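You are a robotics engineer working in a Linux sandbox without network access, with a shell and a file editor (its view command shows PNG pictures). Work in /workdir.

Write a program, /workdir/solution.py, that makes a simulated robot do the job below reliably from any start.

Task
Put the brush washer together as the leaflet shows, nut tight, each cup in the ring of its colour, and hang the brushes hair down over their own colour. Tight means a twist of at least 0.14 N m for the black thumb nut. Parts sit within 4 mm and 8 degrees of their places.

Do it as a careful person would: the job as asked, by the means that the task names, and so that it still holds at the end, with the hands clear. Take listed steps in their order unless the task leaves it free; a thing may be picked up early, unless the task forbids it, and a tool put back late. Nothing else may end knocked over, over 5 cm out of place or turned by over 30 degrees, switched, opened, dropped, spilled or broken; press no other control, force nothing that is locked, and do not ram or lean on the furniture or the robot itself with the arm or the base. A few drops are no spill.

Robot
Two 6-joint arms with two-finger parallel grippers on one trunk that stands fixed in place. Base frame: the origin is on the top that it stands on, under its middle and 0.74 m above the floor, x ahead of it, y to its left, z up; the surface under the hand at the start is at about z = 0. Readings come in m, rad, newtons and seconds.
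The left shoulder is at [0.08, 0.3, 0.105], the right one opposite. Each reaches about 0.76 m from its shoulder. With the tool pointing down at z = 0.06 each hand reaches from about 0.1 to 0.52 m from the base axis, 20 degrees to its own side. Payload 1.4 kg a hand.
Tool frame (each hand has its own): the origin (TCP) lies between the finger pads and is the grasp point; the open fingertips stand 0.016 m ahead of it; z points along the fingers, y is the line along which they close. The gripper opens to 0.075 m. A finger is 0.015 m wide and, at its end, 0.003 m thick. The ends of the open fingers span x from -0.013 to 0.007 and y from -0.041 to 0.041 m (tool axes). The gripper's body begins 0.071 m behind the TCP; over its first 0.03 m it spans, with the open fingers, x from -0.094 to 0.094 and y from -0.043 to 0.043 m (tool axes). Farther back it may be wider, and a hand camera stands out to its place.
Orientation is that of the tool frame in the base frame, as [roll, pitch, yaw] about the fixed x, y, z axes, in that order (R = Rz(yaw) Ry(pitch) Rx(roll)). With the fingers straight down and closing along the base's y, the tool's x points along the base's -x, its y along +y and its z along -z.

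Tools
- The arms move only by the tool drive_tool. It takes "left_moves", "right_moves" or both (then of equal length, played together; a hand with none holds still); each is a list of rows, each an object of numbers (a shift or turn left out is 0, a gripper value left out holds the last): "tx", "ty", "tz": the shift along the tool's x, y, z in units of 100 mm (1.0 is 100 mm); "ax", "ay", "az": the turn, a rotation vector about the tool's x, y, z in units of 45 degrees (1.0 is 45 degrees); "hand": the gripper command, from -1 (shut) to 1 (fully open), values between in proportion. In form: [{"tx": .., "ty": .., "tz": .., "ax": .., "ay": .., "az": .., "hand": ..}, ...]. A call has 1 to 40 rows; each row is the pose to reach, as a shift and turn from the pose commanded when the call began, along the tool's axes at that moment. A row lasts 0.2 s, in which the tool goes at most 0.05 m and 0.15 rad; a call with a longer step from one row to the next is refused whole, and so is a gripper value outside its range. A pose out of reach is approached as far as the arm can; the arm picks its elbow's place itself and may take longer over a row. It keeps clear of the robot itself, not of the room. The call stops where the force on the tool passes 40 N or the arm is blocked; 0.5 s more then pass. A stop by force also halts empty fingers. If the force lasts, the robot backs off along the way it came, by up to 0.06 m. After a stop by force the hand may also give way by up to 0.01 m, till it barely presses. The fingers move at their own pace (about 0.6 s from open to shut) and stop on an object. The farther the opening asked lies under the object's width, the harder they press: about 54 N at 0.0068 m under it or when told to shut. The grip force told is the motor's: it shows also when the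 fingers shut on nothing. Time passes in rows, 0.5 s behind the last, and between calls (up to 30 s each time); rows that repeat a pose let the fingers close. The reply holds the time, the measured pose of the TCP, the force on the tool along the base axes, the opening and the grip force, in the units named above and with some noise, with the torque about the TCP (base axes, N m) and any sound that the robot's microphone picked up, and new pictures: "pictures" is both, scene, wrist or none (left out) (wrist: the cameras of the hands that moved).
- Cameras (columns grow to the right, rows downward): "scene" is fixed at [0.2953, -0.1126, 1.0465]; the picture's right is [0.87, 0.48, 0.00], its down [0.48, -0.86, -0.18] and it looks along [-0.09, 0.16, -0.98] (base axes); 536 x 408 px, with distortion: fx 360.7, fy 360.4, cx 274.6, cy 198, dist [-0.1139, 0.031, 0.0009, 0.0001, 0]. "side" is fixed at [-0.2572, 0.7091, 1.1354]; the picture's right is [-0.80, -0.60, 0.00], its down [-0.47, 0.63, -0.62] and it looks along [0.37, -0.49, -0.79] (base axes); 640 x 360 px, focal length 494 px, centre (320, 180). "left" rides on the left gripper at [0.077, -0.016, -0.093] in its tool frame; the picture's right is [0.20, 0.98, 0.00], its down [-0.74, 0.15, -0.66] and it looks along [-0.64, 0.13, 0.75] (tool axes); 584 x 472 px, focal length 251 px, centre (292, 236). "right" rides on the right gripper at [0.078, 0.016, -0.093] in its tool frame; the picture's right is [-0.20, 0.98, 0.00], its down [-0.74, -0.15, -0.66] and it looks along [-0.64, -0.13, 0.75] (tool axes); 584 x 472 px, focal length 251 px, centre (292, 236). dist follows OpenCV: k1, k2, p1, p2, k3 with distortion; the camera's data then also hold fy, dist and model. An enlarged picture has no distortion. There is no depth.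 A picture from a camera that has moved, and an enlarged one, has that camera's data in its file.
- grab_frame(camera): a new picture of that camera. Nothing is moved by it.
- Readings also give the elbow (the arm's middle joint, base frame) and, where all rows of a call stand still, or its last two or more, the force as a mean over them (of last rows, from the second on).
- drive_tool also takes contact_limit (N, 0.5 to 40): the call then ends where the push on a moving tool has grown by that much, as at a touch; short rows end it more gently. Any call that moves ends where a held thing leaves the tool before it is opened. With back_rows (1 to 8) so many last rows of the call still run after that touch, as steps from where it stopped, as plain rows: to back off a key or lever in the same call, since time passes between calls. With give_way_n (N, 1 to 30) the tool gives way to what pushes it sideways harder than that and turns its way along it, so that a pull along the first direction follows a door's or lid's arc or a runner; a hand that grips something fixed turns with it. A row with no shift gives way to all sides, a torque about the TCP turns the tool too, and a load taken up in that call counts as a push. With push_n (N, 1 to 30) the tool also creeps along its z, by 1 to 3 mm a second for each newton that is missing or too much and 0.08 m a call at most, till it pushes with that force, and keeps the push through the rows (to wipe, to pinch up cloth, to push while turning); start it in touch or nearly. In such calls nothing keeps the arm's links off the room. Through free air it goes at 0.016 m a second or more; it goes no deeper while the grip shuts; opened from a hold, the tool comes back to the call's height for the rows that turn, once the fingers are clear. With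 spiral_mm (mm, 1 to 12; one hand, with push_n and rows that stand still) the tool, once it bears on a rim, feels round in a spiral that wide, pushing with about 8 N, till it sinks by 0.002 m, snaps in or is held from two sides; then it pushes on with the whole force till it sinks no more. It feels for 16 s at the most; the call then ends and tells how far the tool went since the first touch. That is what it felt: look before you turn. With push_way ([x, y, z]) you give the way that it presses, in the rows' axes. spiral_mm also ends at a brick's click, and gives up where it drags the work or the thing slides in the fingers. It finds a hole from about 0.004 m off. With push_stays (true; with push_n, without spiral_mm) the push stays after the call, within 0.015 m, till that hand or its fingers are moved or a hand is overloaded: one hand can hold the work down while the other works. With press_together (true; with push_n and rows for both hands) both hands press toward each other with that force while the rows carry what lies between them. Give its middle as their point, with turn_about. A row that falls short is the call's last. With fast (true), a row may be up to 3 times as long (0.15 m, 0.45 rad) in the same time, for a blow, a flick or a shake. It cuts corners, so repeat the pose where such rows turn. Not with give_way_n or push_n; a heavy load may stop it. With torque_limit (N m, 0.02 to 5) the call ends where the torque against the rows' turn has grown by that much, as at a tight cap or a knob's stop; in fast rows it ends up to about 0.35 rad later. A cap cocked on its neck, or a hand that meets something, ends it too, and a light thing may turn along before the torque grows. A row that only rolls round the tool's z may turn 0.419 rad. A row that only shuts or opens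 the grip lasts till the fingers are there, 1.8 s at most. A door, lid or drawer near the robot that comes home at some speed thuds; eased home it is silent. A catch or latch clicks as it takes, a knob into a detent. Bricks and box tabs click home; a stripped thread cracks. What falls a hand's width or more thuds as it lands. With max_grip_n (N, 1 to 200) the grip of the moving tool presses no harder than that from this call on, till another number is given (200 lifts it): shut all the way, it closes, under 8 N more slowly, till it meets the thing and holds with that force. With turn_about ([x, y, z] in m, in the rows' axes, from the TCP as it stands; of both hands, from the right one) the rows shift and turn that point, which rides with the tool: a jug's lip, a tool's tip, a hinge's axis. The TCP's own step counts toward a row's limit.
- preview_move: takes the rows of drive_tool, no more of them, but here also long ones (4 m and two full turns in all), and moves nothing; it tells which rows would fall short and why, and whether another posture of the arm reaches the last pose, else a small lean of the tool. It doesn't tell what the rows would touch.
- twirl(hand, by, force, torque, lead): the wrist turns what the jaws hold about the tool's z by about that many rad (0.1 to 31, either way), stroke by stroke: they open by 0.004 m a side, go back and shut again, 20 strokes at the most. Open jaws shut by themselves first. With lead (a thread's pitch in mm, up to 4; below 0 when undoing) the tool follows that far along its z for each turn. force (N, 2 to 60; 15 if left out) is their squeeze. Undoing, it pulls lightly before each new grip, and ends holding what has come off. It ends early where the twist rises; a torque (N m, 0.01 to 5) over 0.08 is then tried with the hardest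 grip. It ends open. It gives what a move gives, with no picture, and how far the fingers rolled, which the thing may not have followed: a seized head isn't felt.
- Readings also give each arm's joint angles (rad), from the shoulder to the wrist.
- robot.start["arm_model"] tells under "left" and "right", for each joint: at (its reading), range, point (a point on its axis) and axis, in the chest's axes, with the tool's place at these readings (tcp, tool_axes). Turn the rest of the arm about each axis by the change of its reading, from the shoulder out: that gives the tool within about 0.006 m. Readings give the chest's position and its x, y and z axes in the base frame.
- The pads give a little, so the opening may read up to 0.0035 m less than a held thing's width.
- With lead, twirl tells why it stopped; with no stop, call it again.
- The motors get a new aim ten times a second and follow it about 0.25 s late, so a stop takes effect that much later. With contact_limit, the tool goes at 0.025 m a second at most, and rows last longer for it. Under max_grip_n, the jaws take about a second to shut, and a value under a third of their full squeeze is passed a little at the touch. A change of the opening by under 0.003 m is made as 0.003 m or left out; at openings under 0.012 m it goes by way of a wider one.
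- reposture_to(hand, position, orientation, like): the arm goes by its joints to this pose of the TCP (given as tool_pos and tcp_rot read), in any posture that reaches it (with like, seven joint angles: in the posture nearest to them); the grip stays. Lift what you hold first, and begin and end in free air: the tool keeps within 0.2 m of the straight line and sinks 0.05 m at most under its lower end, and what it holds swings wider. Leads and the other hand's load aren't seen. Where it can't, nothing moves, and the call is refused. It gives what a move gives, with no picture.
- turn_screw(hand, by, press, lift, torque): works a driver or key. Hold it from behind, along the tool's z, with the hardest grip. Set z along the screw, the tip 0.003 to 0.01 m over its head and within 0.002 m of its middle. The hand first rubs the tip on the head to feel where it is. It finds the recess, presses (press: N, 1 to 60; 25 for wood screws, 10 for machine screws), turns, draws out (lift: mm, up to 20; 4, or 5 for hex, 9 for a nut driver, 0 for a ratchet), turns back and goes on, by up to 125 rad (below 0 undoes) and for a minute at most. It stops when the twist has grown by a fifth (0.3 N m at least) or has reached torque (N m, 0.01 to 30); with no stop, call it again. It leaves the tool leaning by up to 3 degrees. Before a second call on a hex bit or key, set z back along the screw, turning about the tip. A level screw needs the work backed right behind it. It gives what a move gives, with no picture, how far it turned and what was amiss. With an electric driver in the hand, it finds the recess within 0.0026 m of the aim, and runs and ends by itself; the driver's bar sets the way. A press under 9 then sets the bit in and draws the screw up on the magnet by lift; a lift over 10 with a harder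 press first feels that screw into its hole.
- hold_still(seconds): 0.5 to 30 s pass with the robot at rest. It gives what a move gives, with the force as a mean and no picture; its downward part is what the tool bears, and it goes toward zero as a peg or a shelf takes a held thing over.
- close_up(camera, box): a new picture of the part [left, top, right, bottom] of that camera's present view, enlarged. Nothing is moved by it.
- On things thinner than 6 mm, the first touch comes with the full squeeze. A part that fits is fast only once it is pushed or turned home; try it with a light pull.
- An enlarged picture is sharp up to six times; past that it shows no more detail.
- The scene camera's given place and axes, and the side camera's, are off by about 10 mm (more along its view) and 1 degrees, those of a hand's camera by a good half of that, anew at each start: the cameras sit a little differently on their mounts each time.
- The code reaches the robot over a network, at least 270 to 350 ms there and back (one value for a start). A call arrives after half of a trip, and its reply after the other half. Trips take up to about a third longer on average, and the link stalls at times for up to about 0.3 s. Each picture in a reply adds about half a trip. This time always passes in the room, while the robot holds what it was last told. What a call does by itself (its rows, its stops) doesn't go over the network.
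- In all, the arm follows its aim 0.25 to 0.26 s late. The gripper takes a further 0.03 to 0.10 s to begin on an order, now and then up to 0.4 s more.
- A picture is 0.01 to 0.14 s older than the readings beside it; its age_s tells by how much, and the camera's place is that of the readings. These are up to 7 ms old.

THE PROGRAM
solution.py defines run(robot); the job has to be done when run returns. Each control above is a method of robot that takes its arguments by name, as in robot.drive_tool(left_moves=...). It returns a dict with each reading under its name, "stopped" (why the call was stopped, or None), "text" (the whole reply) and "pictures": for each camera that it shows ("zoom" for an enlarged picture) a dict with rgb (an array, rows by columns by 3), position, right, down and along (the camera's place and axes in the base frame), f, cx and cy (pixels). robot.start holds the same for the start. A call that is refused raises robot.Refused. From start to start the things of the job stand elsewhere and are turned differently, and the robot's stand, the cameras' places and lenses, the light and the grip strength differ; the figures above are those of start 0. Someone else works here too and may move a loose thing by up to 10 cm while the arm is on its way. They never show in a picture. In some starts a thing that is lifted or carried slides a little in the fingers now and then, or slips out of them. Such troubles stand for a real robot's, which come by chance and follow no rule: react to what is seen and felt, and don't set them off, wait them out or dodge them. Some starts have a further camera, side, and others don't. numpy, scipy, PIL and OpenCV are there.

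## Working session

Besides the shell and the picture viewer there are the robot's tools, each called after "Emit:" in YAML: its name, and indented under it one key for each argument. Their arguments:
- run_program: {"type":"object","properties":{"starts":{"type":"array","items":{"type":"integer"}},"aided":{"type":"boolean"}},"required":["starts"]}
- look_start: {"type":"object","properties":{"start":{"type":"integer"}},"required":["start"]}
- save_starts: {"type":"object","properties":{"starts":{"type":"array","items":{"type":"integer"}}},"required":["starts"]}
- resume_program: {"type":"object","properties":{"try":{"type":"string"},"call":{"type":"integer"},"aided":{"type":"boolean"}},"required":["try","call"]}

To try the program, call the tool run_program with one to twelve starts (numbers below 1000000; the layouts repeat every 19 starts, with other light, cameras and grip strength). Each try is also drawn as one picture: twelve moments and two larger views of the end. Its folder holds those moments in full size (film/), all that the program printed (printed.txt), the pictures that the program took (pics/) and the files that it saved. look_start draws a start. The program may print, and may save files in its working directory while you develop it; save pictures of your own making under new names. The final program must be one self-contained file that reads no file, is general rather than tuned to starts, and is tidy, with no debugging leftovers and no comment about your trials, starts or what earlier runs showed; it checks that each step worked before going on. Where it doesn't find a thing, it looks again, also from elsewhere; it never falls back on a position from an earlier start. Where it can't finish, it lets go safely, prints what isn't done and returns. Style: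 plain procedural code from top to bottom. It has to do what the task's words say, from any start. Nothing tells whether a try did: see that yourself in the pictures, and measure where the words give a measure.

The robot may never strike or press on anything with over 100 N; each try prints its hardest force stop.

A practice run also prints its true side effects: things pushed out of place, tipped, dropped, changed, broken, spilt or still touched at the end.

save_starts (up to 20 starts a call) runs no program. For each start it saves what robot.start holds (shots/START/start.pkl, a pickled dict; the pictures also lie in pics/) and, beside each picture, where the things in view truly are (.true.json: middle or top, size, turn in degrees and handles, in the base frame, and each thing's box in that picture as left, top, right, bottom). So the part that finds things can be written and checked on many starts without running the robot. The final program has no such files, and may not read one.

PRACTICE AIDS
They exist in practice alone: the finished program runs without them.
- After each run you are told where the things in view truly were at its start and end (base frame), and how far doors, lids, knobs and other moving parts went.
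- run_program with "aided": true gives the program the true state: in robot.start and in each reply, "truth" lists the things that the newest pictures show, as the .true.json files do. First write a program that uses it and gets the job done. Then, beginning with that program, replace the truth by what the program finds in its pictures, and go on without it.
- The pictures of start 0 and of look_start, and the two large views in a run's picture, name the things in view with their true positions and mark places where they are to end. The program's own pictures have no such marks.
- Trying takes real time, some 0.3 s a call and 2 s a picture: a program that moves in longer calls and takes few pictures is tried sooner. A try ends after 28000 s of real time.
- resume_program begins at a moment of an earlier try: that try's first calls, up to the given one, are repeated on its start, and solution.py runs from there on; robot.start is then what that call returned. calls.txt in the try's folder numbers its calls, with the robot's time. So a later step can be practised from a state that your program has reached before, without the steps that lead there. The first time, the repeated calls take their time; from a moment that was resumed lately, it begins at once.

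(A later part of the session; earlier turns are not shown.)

```bash
cd /workdir; cat src/6_job.py
```

```text
# ---------------------------------------------------------------- looking round

def rest(hand):
    """Take the arm out of the way; the other goes first if it bars the way."""
    arm = ARMS[hand]
    if np.abs(arm["q"] - RESTS[hand]).max() > 0.1:
        if arm["watches"] and room_between_arms(hand, np.linspace(arm["q"], RESTS[hand], 30)).min() < 0:
            arm["watches"] = False
            rest(other_hand(hand))
        travel(hand, RESTS[hand])


def work_with(hand):
    """Make room for this hand."""
    rest(other_hand(hand))


def survey():
    """Find all things with the scene camera, whose height is taken from the size of the base."""
    for hand in HANDS:
        rest(hand)
    for thing in THINGS.values():
        thing["pose"] = None
    CELL["rack"] = []
    view = scene_view()
    base = search_table(view, "base", unknown_height=True)
    if base is not None:
        view["pose"] = CELL["scene"] = along_sight(view, view["pose"], base[:3, 3], 0.0)
    THINGS["leaflet"]["pose"] = find_leaflet(view)
    find_missing(view)


def find_missing(view):
    """Look in a view of the whole table for the things that have not been found yet."""
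    for kind in ("base", "cup", "grid", "hanger", "brush", "post", "nut"):
        for name, thing in THINGS.items():
            if thing["kind"] == kind and thing["pose"] is None:
                thing["pose"] = search_table(view, name)
        if kind == "brush":
            note_rack()
    note_area()
    dev_survey(view)  #DEV


def tie_frames(hand):
    """Make the scene camera agree with the left arm on where the base is, and the right arm with both."""
    rest(hand)
    base = THINGS["base"]["pose"]
    seen = search_table(scene_view(base[:3, 3]), "base")
    if seen is None or length((base - seen)[:2, 3]) > 0.05 or abs(gap(seen, base)[5]) > 8 * DEG:
        return
    dev_note("align", gap(seen, base) / ([MM] * 3 + [DEG] * 3))  #DEV
    if hand == "left":
        change = level(base) @ np.linalg.inv(level(seen))
        CELL["scene"] = change @ CELL["scene"]
        CELL["rack"] = [(change @ at, *shape) for at, *shape in CELL["rack"]]
        for name, thing in THINGS.items():
            if name != "base" and thing["pose"] is not None:
                thing["pose"] = change @ thing["pose"]
    else:
        arm, change = ARMS[hand], level(seen) @ np.linalg.inv(level(base))
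        arm["origin"] = carry(change, arm["origin"])
        arm["offsets"][0] += heading(change[:3, 0])
        note_pose("base", change @ base)


def looks_round(near):
    """Pictures of the free hands' cameras, of one part of the table after another."""
    spots = grid_of([0.17, 0.32, 0.47], [-0.25, -0.05, 0.15, 0.33, 0.5], [0.0])
    for spot in [near * [1, 1, 0], *spots[length(spots - near).argsort()]]:
        for hand in sorted(HANDS, key=lambda hand: length(spot - SHOULDERS[hand])):
            postures = [] if ARMS[hand]["holds"] else viewpoints(hand, spot, 1, (0.22, 0.35))
            if postures:
                work_with(hand)
                travel(hand, postures[0], WIDEST)
                yield hand_view(hand)
                break


def looks_from_above(near):
    """Pictures of the scene camera with the arms out of the way: of the part round a point, then of all."""
    for hand in HANDS:
        rest(hand)
    yield scene_view(near)
    yield scene_view()


def find_rack():
    """The rack slides with all the brushes in it: look for them anew."""
    for hand in HANDS:
        rest(hand)
    names, view = [name for name, thing in THINGS.items() if thing["racked"]], scene_view()
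    CELL["rack"] = []
    for name in names:
        THINGS[name].update(pose=None, lost=False, fell=False, failed=[], misled=[])
    for name in names:
        THINGS[name]["pose"] = search_table(view, name)
    note_rack()
    dev_survey(view)  #DEV


def find(name):
    """Look for a thing that is not where it was; from close by first, if the view from above has misled."""
    thing = THINGS[name]
    last = thing["pose"] if thing["pose"] is not None else thing["last"]
    near = np.array([0.3, 0.2, 0.0]) if last is None else last[:3, 3] * [1, 1, 0]
    for looks in (looks_from_above, looks_round)[::-1 if len(thing["failed"]) % 3 == 2 else 1]:
        for view in looks(near):
            pose = search_table(view, name)
            thing["fell"] = name != "base" and last is not None
            if pose is not None:
                note_pose(name, pose)
                thing["lost"] = False
                dev_seen(name, pose, pose)  #DEV
                return
    thing["misled"] = []
    raise Trouble(f"the {name} is nowhere to be seen")


def look_at(hand, name):
    """Take the thing's pose from the hand's camera. Returns how far it is from where it was thought to be."""
    thing = THINGS[name]
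    kind, before = thing["kind"], thing["pose"]
    margin = grid_of([-0.02, 0.02], [-0.02, 0.02], [0.0])[:, None]
    pose = search_near(framed_view(hand, np.vstack(body_of(kind, before) + margin), 2), name)
    if pose is None:
        thing["lost"] = True
        thing["misled"].append(core_of(kind, before))
        raise Trouble(f"the {name} is not where it was")
    if kind in ("cup", "grid", "nut", "brush"):  # the same all round
        pose = pose @ frame(spin(2, -gap(before, pose)[5]))
    note_pose(name, pose)
    dev_seen(name, before, pose)  #DEV
    return length(core_of(kind, pose) - core_of(kind, before)) + 0.06 * length(gap(before, pose)[3:])


def grip_pivot(hand):
    """Frame at the grip, in the tool's: z along the held thing, y across the fingers."""
    arm = ARMS[hand]
    axis, origin = arm["grip"][:3, 2], arm["grip"][:3, 3]
    across = np.cross([0, 1, 0], axis) / length(np.cross([0, 1, 0], axis))
    pads = np.array([0, 0, 0.008])
    return frame(np.array([across, np.cross(axis, across), axis]).T, origin + axis * (axis @ (pads - origin)))


def look_in_hand(hand, views, spread):
    """Take from the pictures how the held thing sits in the fingers.

    spread: by how many mm it may be off at the grip: along the fingers, across them and along its axis.
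    """
    arm, tool = ARMS[hand], tool_pose(hand)
    thing = THINGS[arm["holds"]]
    sights, solids = [(view, thing) for view in views], known_solids([arm["holds"]])
    if thing["kind"] == "post" and arm["width"] < 0.016:  # it has rolled onto two flats
        arm["grip"] = arm["grip"] @ frame(spin(2, (heading(arm["grip"][1, :3]) % (60 * DEG)) - 30 * DEG))
    pivot, held = tool @ grip_pivot(hand), tool @ arm["grip"]
    steps, across = np.arange(-0.012, 0.0121, 0.0015), np.arange(-4, 5) * 0.0015 if spread[1] > 2 else [0.0]
    spread = [*spread, 0.7 * spread[1] ** 0.5, 3, GRIPS[thing["kind"]]["twist"]]
    pose, share = fit(sights, held, spread, pivot, solids, reach=4)
    if share < 0.75:
        turns = [spin(1, turn * DEG) for turn in range(-24, 25, 3)]
        turns += [spin(2, turn * DEG) for turn in range(-56, 57, 4) if thing["kind"] == "hanger"]
        shifts = grid_of(steps, across, steps) @ pivot[:3, :3].T
        trials = [(pivot @ frame(turn) @ np.linalg.inv(pivot) @ held, shifts) for turn in turns]
        for start in [start for view in views for start in scan(view, thing, trials, 0.0015, keep=2)]:
            other = fit(sights, start, spread, pivot, solids)
            if other[1] > share + 0.1:
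                pose, share = other
    dev_held(hand, views, pose, share, gap(pivot, pose @ np.linalg.inv(held) @ pivot))  #DEV
    if share > 0.4:
        arm["grip"] = np.linalg.inv(tool) @ pose


# ---------------------------------------------------------------- taking and setting down

def check_hold(hand):
    """Raise if the thing has left the fingers."""
    arm = ARMS[hand]
    name = arm["holds"]
    if name and arm["squeeze"] < 3:
        take_readings(CELL["robot"].hold_still(seconds=1.0))
    if name and arm["width"] < 0.55 * GRIPS[THINGS[name]["kind"]]["width"] * MM:
        THINGS[name].update(last=tool_pose(hand) @ arm["grip"], lost=True, fell=True)
        arm["holds"] = None
        dev_note("SLIP", name, THINGS[name]["last"][:3, 3] / MM)  #DEV
        raise Trouble(f"the {name} has slipped out of the fingers")


def pick(hand, name, grip):
    arm, thing = ARMS[hand], THINGS[name]
    sizes = GRIPS[thing["kind"]]
    work_with(hand)
    tool = thing["pose"] @ np.linalg.inv(grip)
    thing["failed"].append((hand, tool))
    worth, opening = approach_ratings(hand, name, tool[None], False)
    if worth <= 0:
        opening = approach_ratings(hand, name, tool[None], True)[1]
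    travel(hand, joints_for(hand, raised(tool, HOVER)), opening)
    off = look_at(hand, name)
    if 0.01 < off <= 0.02:
        slide(hand, raised(thing["pose"] @ np.linalg.inv(grip), HOVER))
        off = look_at(hand, name)
    if off > 0.02:
        thing["failed"].pop()
        thing.update(fell=True, lost=thing["racked"])
        raise Trouble(f"the {name} has been moved")
    tool = thing["pose"] @ np.linalg.inv(grip)
    settle(hand, raised(tool, 0.4 * HOVER), (3.5, 3.5, 4))
    settle(hand, tool, (2, 2, 2.5), blocked=7)
    if tool_pose(hand)[2, 3] > tool[2, 3] + 0.005:
        slide(hand, raised(tool, HOVER))
        raise Trouble(f"the fingers met something on their way down to the {name}")
    width = set_fingers(hand, 0, sizes["force"])
    dev_note("gripped", name, hand, width / MM, gap(tool, tool_pose(hand)) / ([MM] * 3 + [DEG] * 3), "tilt/lean", np.arcsin(tool[2, :2]) / DEG)  #DEV
    if not -4.5 < width / MM - sizes["width"] < 2:
        set_fingers(hand, opening)
        slide(hand, raised(tool, HOVER))
        thing["fell"] = True
        raise Trouble(f"the fingers have not got the {name}")
    arm.update(holds=name, grip=np.linalg.inv(tool_pose(hand)) @ thing["pose"])
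    pivot = grip_pivot(hand)  # the pads centre the thing and set it square
    square = frame(pivot[:3, :3] @ spin(0, np.arcsin(pivot[1, 2])), pivot[:3, 3] * [1, 0, 1])
    arm["grip"] = square @ np.linalg.inv(pivot) @ arm["grip"]
    thing.update(pose=None, fell=False, racked=False, seated=False, failed=[], misled=[], searches=0, jams=0)
    free = shifted(tool, 0.012 * UP)
    follow(hand, [*straight_line(hand, tool_pose(hand), free), *straight_line(hand, free, raised(tool, HOVER), 0.012)])
    check_hold(hand)
    look_in_hand(hand, [framed_view(hand, body_of(thing["kind"], tool_pose(hand) @ arm["grip"]))], (2, 0.4, 2))


def let_go(hand):
    """Open the fingers a little and draw them clear of the thing."""
    arm = ARMS[hand]
    thing = THINGS[arm["holds"]]
    thing["pose"], arm["holds"] = tool_pose(hand) @ arm["grip"], None
    set_fingers(hand, min(WIDEST, (GRIPS[thing["kind"]]["width"] + 11) * MM))
    draw_clear(hand)


def lay_down(hand, name):
    """Set the held thing on the table, to take it anew."""
    work_with(hand)
    tool, pose = relay_spot(hand, name, seat_of(name))
    travel(hand, joints_for(hand, shifted(tool, HOVER * UP)))
    slide(hand, shifted(tool, 0.012 * UP))
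    stays_over = lower_to(hand, shifted(tool, -0.002 * UP))
    dev_note("laid", name, gap(tool, tool_pose(hand)) / ([MM] * 3 + [DEG] * 3))  #DEV
    if stays_over > 0.012:
        slide(hand, shifted(tool, HOVER * UP))
        CELL["felt"].append(tube(0, 30, 0, 30, frame(p=pose[:3, 3] * [1, 1, 0])))
        raise Trouble("something lies on the spot")
    let_go(hand)
    THINGS[name].update(pose=pose, fell=True)
    look_at(hand, name)


def lower_and_let_go(hand, name):
    """Set the held thing on whatever is right under it."""
    tool = tool_pose(hand)
    height = lowest_point(THINGS[name]["kind"], tool @ ARMS[hand]["grip"])
    path = straight_line(hand, tool, shifted(tool, -height * UP))
    follow(hand, [ARMS[hand]["q"], *path[joint_room(path) > 0]], contact_limit=8)
    let_go(hand)


def seat_of(name):
    thing = THINGS[name]
    return THINGS[thing["host"]]["pose"] @ thing["seat"]


def place_watcher(hand, name, home, views):
    """Bring the other hand's camera to where it sees the held thing and its seat, from a side that the views lack."""
    arm, watcher, kind = ARMS[hand], other_hand(hand), THINGS[name]["kind"]
    entry, base = carry(seat_of(name), GRIPS[kind]["depth"] * MM * UP), THINGS["base"]["pose"]
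    spots = np.vstack([carry(tool_pose(hand) @ arm["grip"], np.array(BULK[kind])[:12, :3] * MM), [entry] * 4])
    edge = carry(base, circle(85, 12, "any", 12)[:, :3] * MM)
    balls = robot_balls(hand, arm["q"], hand_balls(hand, arm["width"]))
    solids = known_solids([name, THINGS[name]["host"]])
    postures = view_postures(watcher, (entry + base[:3, 3]) / 2, (0.26, 0.52), (0, 75), [joints_for(hand, home)])
    scores, ways = np.zeros(len(postures)), np.zeros((len(postures), 3))
    for k, q in enumerate(postures):
        tool = tool_pose(watcher, q)
        lens = dict(CELL["lenses"][watcher], pose=tool @ ARMS[watcher]["mount"])
        eye, fingers = lens["pose"][:3, 3], placed_balls(tool, hand_balls(watcher, WIDEST - 0.01, camera=False))
        seen = [in_picture(lens, project(lens, points)) & ~hidden(points, eye, in_the_way, np.r_[balls, fingers])
                for points, in_the_way in ((spots, solids), (edge, []))]
        ways[k] = unit(eye - entry)
        scores[k] = (seen[0].mean() * seen[1].mean() * np.clip(0.4 + 1.5 * ways[k, 2], 0, 1)
                     * (1 - 0.08 * length(q - ARMS[watcher]["q"])))
    if views:
        scores *= np.abs(np.sin(heading(ways) - heading(views[-1]["pose"][:3, 3] - entry)))
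    else:
        scores *= (scores * np.abs(np.sin(heading(ways)[:, None] - heading(ways)))).max(1, initial=0) ** 0.5
    dev_note("watcher", len(postures), scores.max(initial=0))  #DEV
    if scores.max(initial=0) > 0.1:
        travel(watcher, postures[scores.argmax()], WIDEST)
        ARMS[watcher]["watches"] = True


def watcher_view(hand, points):
    """A picture of the watching hand's camera, whose place is taken from the washer in it; None if that fails."""
    watcher, base = other_hand(hand), THINGS["base"]
    if not ARMS[watcher]["watches"]:
        return None
    view = framed_view(watcher, np.vstack([points, carry(base["pose"], circle(80, 12, "any", 8)[:, :3] * MM)]))
    seen = search_near(view, "base", loose=True)
    if seen is None:
        return None
    dev_note("watched", DEV["best"][2], gap(base["pose"], seen) / ([MM] * 3 + [DEG] * 3))  #DEV
    return dict(view, pose=base["pose"] @ np.linalg.inv(seen) @ view["pose"])


def own_view(hand, point):
    """A picture of the working hand's camera, from which the washer's pose is taken; None if it is not in it."""
    view = hand_view(hand, point, 1.15)
    seen = search_near(view, "base")
    if seen is None or length(gap(THINGS["base"]["pose"], seen)[3:]) > 5 * DEG:
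        return None
    dev_seen("base", THINGS["base"]["pose"], seen)  #DEV
    note_pose("base", seen)
    return view


def sight_seat(hand, name, home):
    """Look at the washer and the held thing together, from two sides if possible."""
    arm, thing, tool = ARMS[hand], THINGS[name], tool_pose(hand)
    thing["pose"] = tool @ arm["grip"]
    try:
        middle = (seat_of(name)[:3, 3] + THINGS["base"]["pose"][:3, 3] + 2 * tool[:3, 3]) / 4
        own = None if thing["kind"] == "brush" else own_view(hand, middle)  # over a brush the fingers hide the washer
        views = [own] if own else []
        for count in range(3):
            if len(views) < 2 and (count or not ARMS[other_hand(hand)]["watches"]):
                place_watcher(hand, name, home, views)
            if len(views) < 2:
                views += filter(None, [watcher_view(hand, body_of(thing["kind"], thing["pose"]))])
        if not views:
            THINGS["base"]["lost"] = True
            raise Trouble("the washer is not where it was")
        grip_point = (tool @ grip_pivot(hand))[:3, 3]
        close = [framed_view(hand, body_of(thing["kind"], thing["pose"]))] if own else []
        look_in_hand(hand, views + close, (2, 1, 2) if own else (5, 5, 4))
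        thing["pose"] = tool @ arm["grip"]
        if thing["host"] != "base":
            refit_part(thing["host"], views)
        if not own:  # what seems a shift in the fingers is one between arm and washer
            shift = (grip_point - (tool @ grip_pivot(hand))[:3, 3]) * [1, 1, 0]
            arm["grip"] = np.linalg.inv(tool) @ shifted(thing["pose"], shift)
            note_pose("base", shifted(THINGS["base"]["pose"], shift))
    finally:
        thing["pose"] = None


def refit_part(name, views):
    """Take from the views how a seated part stands within its play."""
    part = THINGS[name]
    fits = [fit([(view, part) for view in views], part["pose"] @ frame(spin(2, turn * DEG)),
                [1.5, 1.5, 1, 0.5, 0.5, 3], solids=known_solids([name]), reach=4)
            for turn in ((0, -5, 5, -10) if part["kind"] == "hanger" else [0])]
    pose, share = max(fits, key=lambda item: item[1])
    dev_checked(views, name, pose, share, np.r_[(pose - part["pose"])[:3, 3], gap(part["pose"], pose)[5]])  #DEV
    if share > SEATED_FITS[part["kind"]]:
        part["pose"] = pose


def bring_over_seat(hand, name):
    """Hold the thing just over its seat. Returns the tool's pose with the thing home."""
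    arm, sizes, planned = ARMS[hand], GRIPS[THINGS[name]["kind"]], seat_of(name)
    tool, depth = best_seat_pose(hand, name, planned, arm["grip"])[1], sizes["depth"] * MM
    turn = np.linalg.inv(planned) @ tool @ arm["grip"]
    work_with(hand)
    travel(hand, joints_for(hand, within_reach(hand, shifted(tool, (depth + 0.02) * UP))))
    for allowed in (1, 1, 1.4, 2, 3):
        sight_seat(hand, name, tool)
        check_hold(hand)
        seat = seat_of(name)
        if sizes["turns"] > 10:  # a round thing need not turn with its seat
            seat = frame(planned[:3, :3], seat[:3, 3])
        tool = level(seat, seat[2, 3]) @ turn @ np.linalg.inv(arm["grip"])
        above = shifted(tool, (depth + 0.005) * UP)
        off = gap(tool_pose(hand) @ arm["grip"], above @ arm["grip"])
        dev_note("over", name, off / ([MM] * 3 + [DEG] * 3))  #DEV
        if length(off[:2]) > 0.02 or length(off[3:]) > 12 * DEG:
            raise Trouble(f"the {name} is far from its seat")
        if (room_between_arms(hand, joints_for(hand, np.array([above, tool]))) < 0.04).any():
            travel(other_hand(hand), RESTS[other_hand(hand)])
        if max(length(off[:2]) / 0.002, abs(off[2]) / 0.005, length(off[3:]) / (2.5 * DEG)) < allowed:
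            return tool
        settle(hand, within_reach(hand, above), (1.2, 1.2, 2.5))
    raise Trouble(f"the {name} does not come to rest over its seat")


def insert(hand, name):
    """Lower the held thing into its seat, trying round about where it does not go in, and let go of it."""
    kind = THINGS[name]["kind"]
    depth = GRIPS[kind]["depth"] * MM
    aim = tool = bring_over_seat(hand, name)
    seat = (tool @ ARMS[hand]["grip"])[:3, 3]
    wiggle = 2.5 * DEG * (GRIPS[kind]["turns"] < 10)
    tries = [(spin(2, 2.4 * k)[:, 0] * 0.7 * (k + 1.5) ** 0.5 * MM, (k % 3 - 1) * wiggle) for k in range(14)]
    misses = []  # the soft arm lands a little beside its aim
    for stage, height in enumerate((*np.arange(depth - 0.01, 0.004, -0.015), -0.003)):
        while lower_to(hand, shifted(aim, height * UP)) > 0.0058:
            lifted = (tool_pose(hand)[2, 3] - tool[2, 3] + 0.004) * UP
            dev_note("blocked", name, height / MM, (tool_pose(hand) - tool)[:3, 3] / MM, np.array(DEV["reply"][hand + "_ft_force"]))  #DEV
            if not tries or kind == "grid" and 0.012 < lifted[2] < depth - 0.002:  # halfway in, it must be askew
                slide(hand, within_reach(hand, shifted(tool, (depth + 0.015) * UP)))
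                raise Trouble(f"the {name} does not go into its seat")
            above, (aside, turn) = shifted(aim, lifted), tries.pop(0)
            misses.append((tool_pose(hand) - aim)[:3, 3].clip(-0.002, 0.002) * [1, 1, 0])
            aim = shifted(turned_about(tool, seat, turn), aside - np.mean(misses, 0))
            follow(hand, [*straight_line(hand, tool_pose(hand), above, 0.003), joints_for(hand, shifted(aim, lifted))])
        if kind == "brush" and stage == 1:
            aside = true_hanger(name)
            aim, tool = shifted(aim, aside), shifted(tool, aside)
            slide(hand, shifted(aim, height * UP), 0.003)
    dev_note("lowered", name, (tool_pose(hand) - tool)[:3, 3] / MM, np.array(DEV["reply"][hand + "_ft_force"]))  #DEV
    let_go(hand)
    check_seated(hand, name)


def true_hanger(brush):
    """The hanger has play on its post. Returns the shift of a brush in its hole that turns it square over the cups."""
    hanger, before = THINGS["hanger"], seat_of(brush)
    twist = gap(hanger["pose"], THINGS["base"]["pose"])[5]
    dev_note("twist", twist / DEG)  #DEV
    hanger["pose"] = hanger["pose"] @ frame(spin(2, twist))
    return (seat_of(brush) - before)[:3, 3] * [1, 1, 0]


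def lower_to(hand, goal):
    """Go down to the goal. Returns by how much the tool stays over it."""
    slide(hand, goal, 0.004)
    check_hold(hand)
    return tool_pose(hand)[2, 3] - goal[2, 3]


def is_seated(name, views):
    """Whether the views show the thing in its seat; a brush hangs with more play, and one good view of it will do."""
    thing, seat = THINGS[name], seat_of(name)
    trials, steps = [(views, seat, SEATED_FITS[thing["kind"]])], np.arange(-4, 5) * 0.002
    if thing["kind"] == "brush":
        trials += [([view], start, 0.65) for view in views
                   for start in scan(view, thing, [(seat, grid_of(steps, steps, [0.0]))], 0.002, keep=1)]
    for some, start, enough in trials:
        pose, share = fit([(view, thing) for view in some], start, [2] * 5 + [3 * (GRIPS[thing["kind"]]["turns"] < 10)],
                          solids=known_solids([name]), reach=4)
        off = np.r_[pose[:3, 3] - start[:3, 3], np.arccos(min(1, pose[2, 2]))]
        dev_checked(some, name, pose, share, off)  #DEV
        if share > enough and length(off[:3]) < 0.004 and off[3] < 7 * DEG:
            return True
    return False


def check_seated(hand, name):
    """See that the thing is in its seat: from where the hands are, and if in doubt from other sides too."""
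    thing = THINGS[name]
    thing.update(pose=seat_of(name), seated=False)
    middle = core_of(thing["kind"], thing["pose"])
    views = [own_view(hand, middle), watcher_view(hand, body_of(thing["kind"], thing["pose"]))]
    seated = is_seated(name, [view for view in views if view])
    if not seated:
        work_with(hand)
        for q in viewpoints(hand, middle / [1, 1, 2], 3, (0.22, 0.32)):
            if not seated:
                travel(hand, q, WIDEST)
                thing["pose"] = seat_of(name)
                seated = is_seated(name, [view for view in [own_view(hand, middle)] if view])
    thing.update(pose=seat_of(name), seated=seated, lost=not seated, fell=not seated)
    if not seated:
        raise Trouble(f"the {name} is not in its seat")


def fit_in(name):
    """Take a thing to its seat, or to a spot from which it can be taken there."""
    thing, hand = THINGS[name], holder_of(name)
    if name == "nut":
        thing["seat"] = NUT_SET
    if hand is None:
        if thing["lost"] or thing["pose"] is None:
            thing["searches"] += 1
            if thing["fell"] and thing["searches"] % 4 == 3:  # it may have dropped into its seat
                return check_seated(HANDS[thing["searches"] // 4 % 2], name)
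            if thing["racked"] and thing["searches"] % 4 == 1:
                find_rack()
        if thing["lost"] or thing["pose"] is None:
            find(name)
        worth, hand, grip = best_grasp(name, thing["pose"], seat_of(name))
        if worth < DETOUR:
            by_way_of_table = best_grasp(name, thing["pose"], None)
            if DETOUR * by_way_of_table[0] > worth:
                _, hand, grip = by_way_of_table
        if hand is None:
            thing["lost"] = True
            thing["failed"].append((None, thing["pose"]))
            thing["misled"].append(core_of(thing["kind"], thing["pose"]))
            raise Trouble(f"no hand can take the {name}")
        pick(hand, name, grip)
    dev_mark("holding " + name)  #DEV
    if thing["jams"] < 3 and best_seat_pose(hand, name, seat_of(name), ARMS[hand]["grip"])[0] > 0:
        thing["jams"] += 1
        insert(hand, name)
    else:
        lay_down(hand, name)


def holder_of(name):
    return next((hand for hand in HANDS if ARMS[hand]["holds"] == name), None)


def turn_nut(hand, stroke):
    """Grip the nut, turn it through the stroke and go back. Returns the turn, and whether the twist ended it."""
    arm, sizes = ARMS[hand], GRIPS["nut"]
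    path = joints_for(hand, stroke)
    gripped = abs(set_fingers(hand, 0, sizes["force"]) / MM - sizes["width"]) < 4
    stop = gripped and follow(hand, path[1:], torque_limit=NUT_TWIST)
    reached = length(path - arm["q"]).argmin()
    dev_note("stroke", reached, len(path), stop, np.array(DEV["reply"][hand + "_moment"]) * 10, np.array(DEV["reply"][hand + "_ft_force"]), (tool_pose(hand) - stroke[reached])[:3, 3] / MM)  #DEV
    set_fingers(hand, sizes["open"] * MM)
    if not gripped:
        slide(hand, within_reach(hand, shifted(stroke[0], 0.04 * UP)))
        check_seated(hand, "nut")
        raise Trouble("the fingers have not got the nut")
    if stop:
        renew_aim(hand)
    follow(hand, [*path[reached:0:-2], path[0]], fast=True)
    return abs(gap(stroke[0], stroke[reached])[5]), bool(stop) and "torque" in stop


def tighten(name):
    """Run the nut down its thread until it twice resists the full twist from the start of a stroke."""
    nut = THINGS[name]
    hand, stroke = best_stroke(THINGS["hanger"]["pose"] @ NUT_HOME)
    work_with(hand)
    planned = seat_of(name)
    ARMS[hand]["grip"] = np.linalg.inv(stroke[0]) @ planned
    travel(hand, joints_for(hand, within_reach(hand, shifted(stroke[0], 0.04 * UP))), GRIPS["nut"]["open"] * MM)
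    if look_at(hand, "base") > 0.02:
        raise Trouble("the washer has been moved")
    stroke = shifted(stroke, (seat_of(name) - planned)[:3, 3])
    settle(hand, stroke[0], (1.5, 1.5, 2.5))
    firm = turned = 0
    while firm < 2 and turned < 60:
        turn, twisted = turn_nut(hand, stroke)
        firm, turned = (firm + 1) * (twisted and turn < 0.4), turned + max(turn, 0.5)
        nut["seat"] = frame(p=np.maximum(nut["seat"][:3, 3] - NUT_PITCH * turn / (2 * np.pi) * UP, NUT_HOME[:3, 3]))
    dev_note("turned", turned)  #DEV
    slide(hand, within_reach(hand, shifted(stroke[0], 0.04 * UP)))
    if firm < 2:
        raise Trouble("the nut does not get tight")
    nut["seat"] = NUT_HOME
    check_seated(hand, name)
    CELL["tight"] = True


# ---------------------------------------------------------------- the job

def start_up(robot):
    cv2.setNumThreads(1)
    pictures = robot.start["pictures"]
    CELL.update(robot=robot, rng=np.random.default_rng(0), rack=[], felt=[], area=np.zeros((1, 3)), tight=False,
                scene=camera_pose(pictures["scene"]),
                lenses={camera: lens_of(picture) for camera, picture in pictures.items()})
    for hand in HANDS:
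        ARMS[hand] = dict(offsets=np.zeros(6), origin=SHOULDERS[hand], holds=None, grip=None, watches=False)
    take_readings(robot.start)
    for hand in HANDS:
        mount = np.linalg.inv(tool_pose(hand)) @ camera_pose(pictures[hand])
        ARMS[hand].update(told_mount=mount, mount=mount)
        forget_aim(hand)

    def add(name, kind, colour=None, host=None, seat=None):
        THINGS[name] = dict(kind=kind, colour=colour, host=host, seat=seat, pose=None, last=None,
                            lost=False, fell=False, racked=kind == "brush", seated=False,
                            failed=[], misled=[], searches=0, jams=0)

    add("leaflet", "leaflet")
    add("base", "base")
    for k, colour in enumerate(COLOURS):
        add(f"{colour} cup", "cup", colour, "base", around(k, 52) @ frame(p=[0, 0, 0.012]))
    for k, colour in enumerate(COLOURS):
        add(f"grid for the {colour} cup", "grid", None, "base", around(k, 52) @ frame(p=[0, 0, 0.016]))
    add("post", "post", None, "base", frame(p=[0, 0, 0.012]))
    add("hanger", "hanger", None, "post", frame(p=[0, 0, 0.094]))
    add("nut", "nut", None, "hanger", NUT_SET)
    for k, colour in enumerate(COLOURS):
        for which, side in zip(("first", "second"), (-1, 1) if k < 2 else (1, -1)):
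            seat = around(k, 52) @ frame(p=[0, side * 0.015, -0.0615])
            add(f"{which} {colour} brush", "brush", colour, "hanger", seat)


def calibrate(hand):
    work_with(hand)
    if THINGS["base"]["pose"] is None or THINGS["base"]["lost"]:
        find("base")
    THINGS["base"]["lost"] = True
    calibrate_camera(hand)
    calibrate_arm(hand)
    THINGS["base"]["lost"] = False


def prepare():
    survey()
    for hand in HANDS:
        if not any(attempt(f"calibrate the {hand} arm", calibrate, hand) for _ in range(4)):
            raise Trouble(f"the {hand} arm is not calibrated")
        if any(thing["host"] and thing["pose"] is None for thing in THINGS.values()):
            find_missing(scene_view())  # the resting arm may have covered them
        tie_frames(hand)
```

```bash
cd /workdir; cat src/7_run.py; cat dev/y3.py; cat dev/lib.py; cat dev/final.sh
```

```text
def steps_left():
    """What is still to do, in the leaflet's order: (what in words, function, thing)."""
    steps = []
    for name, thing in THINGS.items():
        if thing["host"] and not thing["seated"]:
            steps.append((f"fit in the {name}", fit_in, name))
        if name == "nut" and not CELL["tight"]:
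            steps.append(("tighten the nut", tighten, name))
    return steps


def attempt(words, step, *arguments):
    """Do a step, and say so if it does not work. Returns whether it did."""
    try:
        step(*arguments)
        return True
    except (Trouble, ValueError, IndexError) as trouble:
        print(f"Trying to {words}: {trouble}.")
        dev_trouble(arguments[-1] if arguments else "", trouble)  #DEV
        return False


def take_step(step, name):
    for hand in HANDS:
        if ARMS[hand]["watches"]:
            rest(hand)
    if THINGS["base"]["lost"]:
        find("base")
    step(name)


def assemble():
    """Work at the first step that is left until none is, or until one has been tried too often."""
    tried = []
    while steps_left() and tried.count(steps_left()[0]) < 20:
        words, step, name = steps_left()[0]
        tried.append((words, step, name))
        dev_mark(words)  #DEV
        attempt(words, take_step, step, name)


def clear_hands():
    """Put down what is still held, and take the arms out of the way."""
    for hand in HANDS:
        for step in (lay_down, lay_down, lower_and_let_go):
            if ARMS[hand]["holds"]:
                attempt("put down what is held", step, hand, ARMS[hand]["holds"])
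    for hand in HANDS * 2:
        attempt(f"rest the {hand} arm", rest, hand)


def run(robot):
    start_up(robot)
    if any(attempt("get to know the table", prepare) for _ in range(3)):
        assemble()
    clear_hands()
    print("Not done: " + ", ".join(words for words, *_ in steps_left()) if steps_left() else "All done.")
import lib
from lib import *
from PIL import Image
R='/workdir/runs/041_start184/'
load_ck(R+'ck0057.pkl'); P=THINGS['base']['pose']; print('ck',P[:3,3]/MM,heading(P[:3,0])/DEG)
ims=[]
for n in ('044','073'):
    p=json.load(open(R+f'pics/{n}_zoom.json')); p['rgb']=np.array(Image.open(R+f'pics/{n}_zoom.png').convert('RGB')); print(p['position'])
    v=view_of(p,CELL['scene']); CAND.clear(); s=search_table(v,'base')
    for c in CAND: print(c[0],c[2],c[1][:3,3]/MM,heading(c[1][:3,0])/DEG)
    print(None if s is None else gap(s,P)/([MM]*3+[DEG]*3))
    ims.append(draw(v,[(THINGS['base'],CAND[0][1])]))
cv2.imwrite('/tmp/m.png',np.hstack(ims))
import json,time,sys,pickle,glob
for f in sorted(glob.glob('/workdir/src/[1-5]*.py')): exec(compile(open(f).read(),f,'exec'))
from mont import mont
MOUNTS = {"left": nudge([0.07751, -0.0161, -0.09337, -0.59918, -0.48836, 1.30371]), "right": nudge([0.0776, 0.01614, -0.09269, -0.51459, -0.63262, 1.68974])}
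CELL['felt']=[]
def fix_arms():
    for h in HANDS: ARMS[h].setdefault('told_mount',MOUNTS[h])
np.set_printoptions(precision=2,suppress=True,linewidth=200); cv2.setNumThreads(1)
CAND=[]
def dev_candidate(view,name,pose,share): CAND.append((name,pose,share))
def unpack(v): return dict(v,size=np.array(v['image'].shape[1::-1]),image=v['image'].astype(np.float32),slopes={})
def lying(c,az,half,roll=0): 
    R=spin(2,az)@spin(1,np.pi/2)@spin(2,roll); return frame(R,np.array(c)-half*R[:,2])
def truths(s):
    T=json.load(open(f'/workdir/shots/{s}/pics/000_scene.true.json'))['things']; out={}
    for cam in ('side','left','right'):
        for t in json.load(open(f'/workdir/shots/{s}/pics/000_{cam}.true.json'))['things']:
            if not any(t['centre']==u['centre'] for u in T): T.append(t)
    for t in T:
        kind=[k for k in ('base','cup','grid','post','hanger','nut','brush') if k in t['name']][0]; c=np.array(t['centre']); y=t['yaw']*DEG
        col=[k for k in COLOURS if k in t['name']]; name=(col[0]+' ' if col else '')+kind
        if kind in('grid','brush'): name+=' %d'%(1+sum(n.startswith(name) for n in out))
        if kind=='post': P=lying(c,y+np.pi,.063,np.pi/2)
        elif kind=='brush': P=lying(c,y-np.pi/2,.085)
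        elif kind=='hanger': P=frame(spin(2,y+np.pi/2),np.array(t['handles'][0])*[1,1,0])
        else: P=frame(spin(2,y+np.pi/2),c*[1,1,0])
        out[name]=dict(kind=kind,pose=P,colour=col[0] if col else None)
    return out
def blank():
    THINGS.clear(); CELL.update(rack=[],rng=np.random.default_rng(0))
    for h in HANDS: ARMS[h]=dict(offsets=np.zeros(6),origin=SHOULDERS[h],mount=MOUNTS[h],told_mount=MOUNTS[h],q=RESTS[h],holds=None,width=.075)
    for n in ['leaflet','base']+[c+' cup' for c in COLOURS]+['grid 1','grid 2','grid 3','hanger']+[f'{c} brush {i}' for c in COLOURS for i in (1,2)]+['post','nut']:
        w=n.split(); THINGS[n]=dict(kind=[k for k in w if k in SOLIDS][0],colour=w[0] if w[0] in COLOURS else None,pose=None,seated=False,racked="brush" in n,fell=False,failed=[],misled=[],searches=0,jams=0)
def draw(view,items,im=None,size=1):
    im=view['image'].clip(0,255).astype(np.uint8)[:,:,::-1].copy() if im is None else im
    for thing,pose in items:
        P=outline(view,thing,pose); u,n,off,st=nearest_edges(view,P,2.5); hid=hidden(P[:,:3],view['pose'][:3,3],[],view['balls'])
        for p,o,s,h in zip(u,off,st,hid):
            if np.abs(p).max()<5000: cv2.circle(im,tuple(np.round((p-.5)*8).astype(int).tolist()),8*size,(255,0,255) if h else (0,255,0) if s>.035 and abs(o)<1.3 else (0,0,255),-1,cv2.LINE_AA,3)
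    return im
POST=[]
def dev_post(*a): POST.append(np.round(a,2))
def load_ck(f):
    n,a,t,c=pickle.load(open(f,'rb')); ARMS.update(a); THINGS.clear(); THINGS.update(t); CELL.update(c)
    for x in THINGS.values(): x.setdefault('fell',False); x.setdefault('misled',[])
    fix_arms()
def load_view(f):
    d=pickle.load(open(f,'rb')); THINGS.clear(); THINGS.update(d['THINGS']); ARMS.update(d['ARMS']); CELL['rack']=d['rack']; d['view']=unpack(d['view'])
    for x in THINGS.values(): x.setdefault('fell',False); x.setdefault('misled',[])
    fix_arms()
    return d
#!/bin/bash
cat /workdir/src/*.py | grep -v '#DEV$' > ${1:-/workdir/solution.py}
python3 -m py_compile ${1:-/workdir/solution.py} && echo built
```

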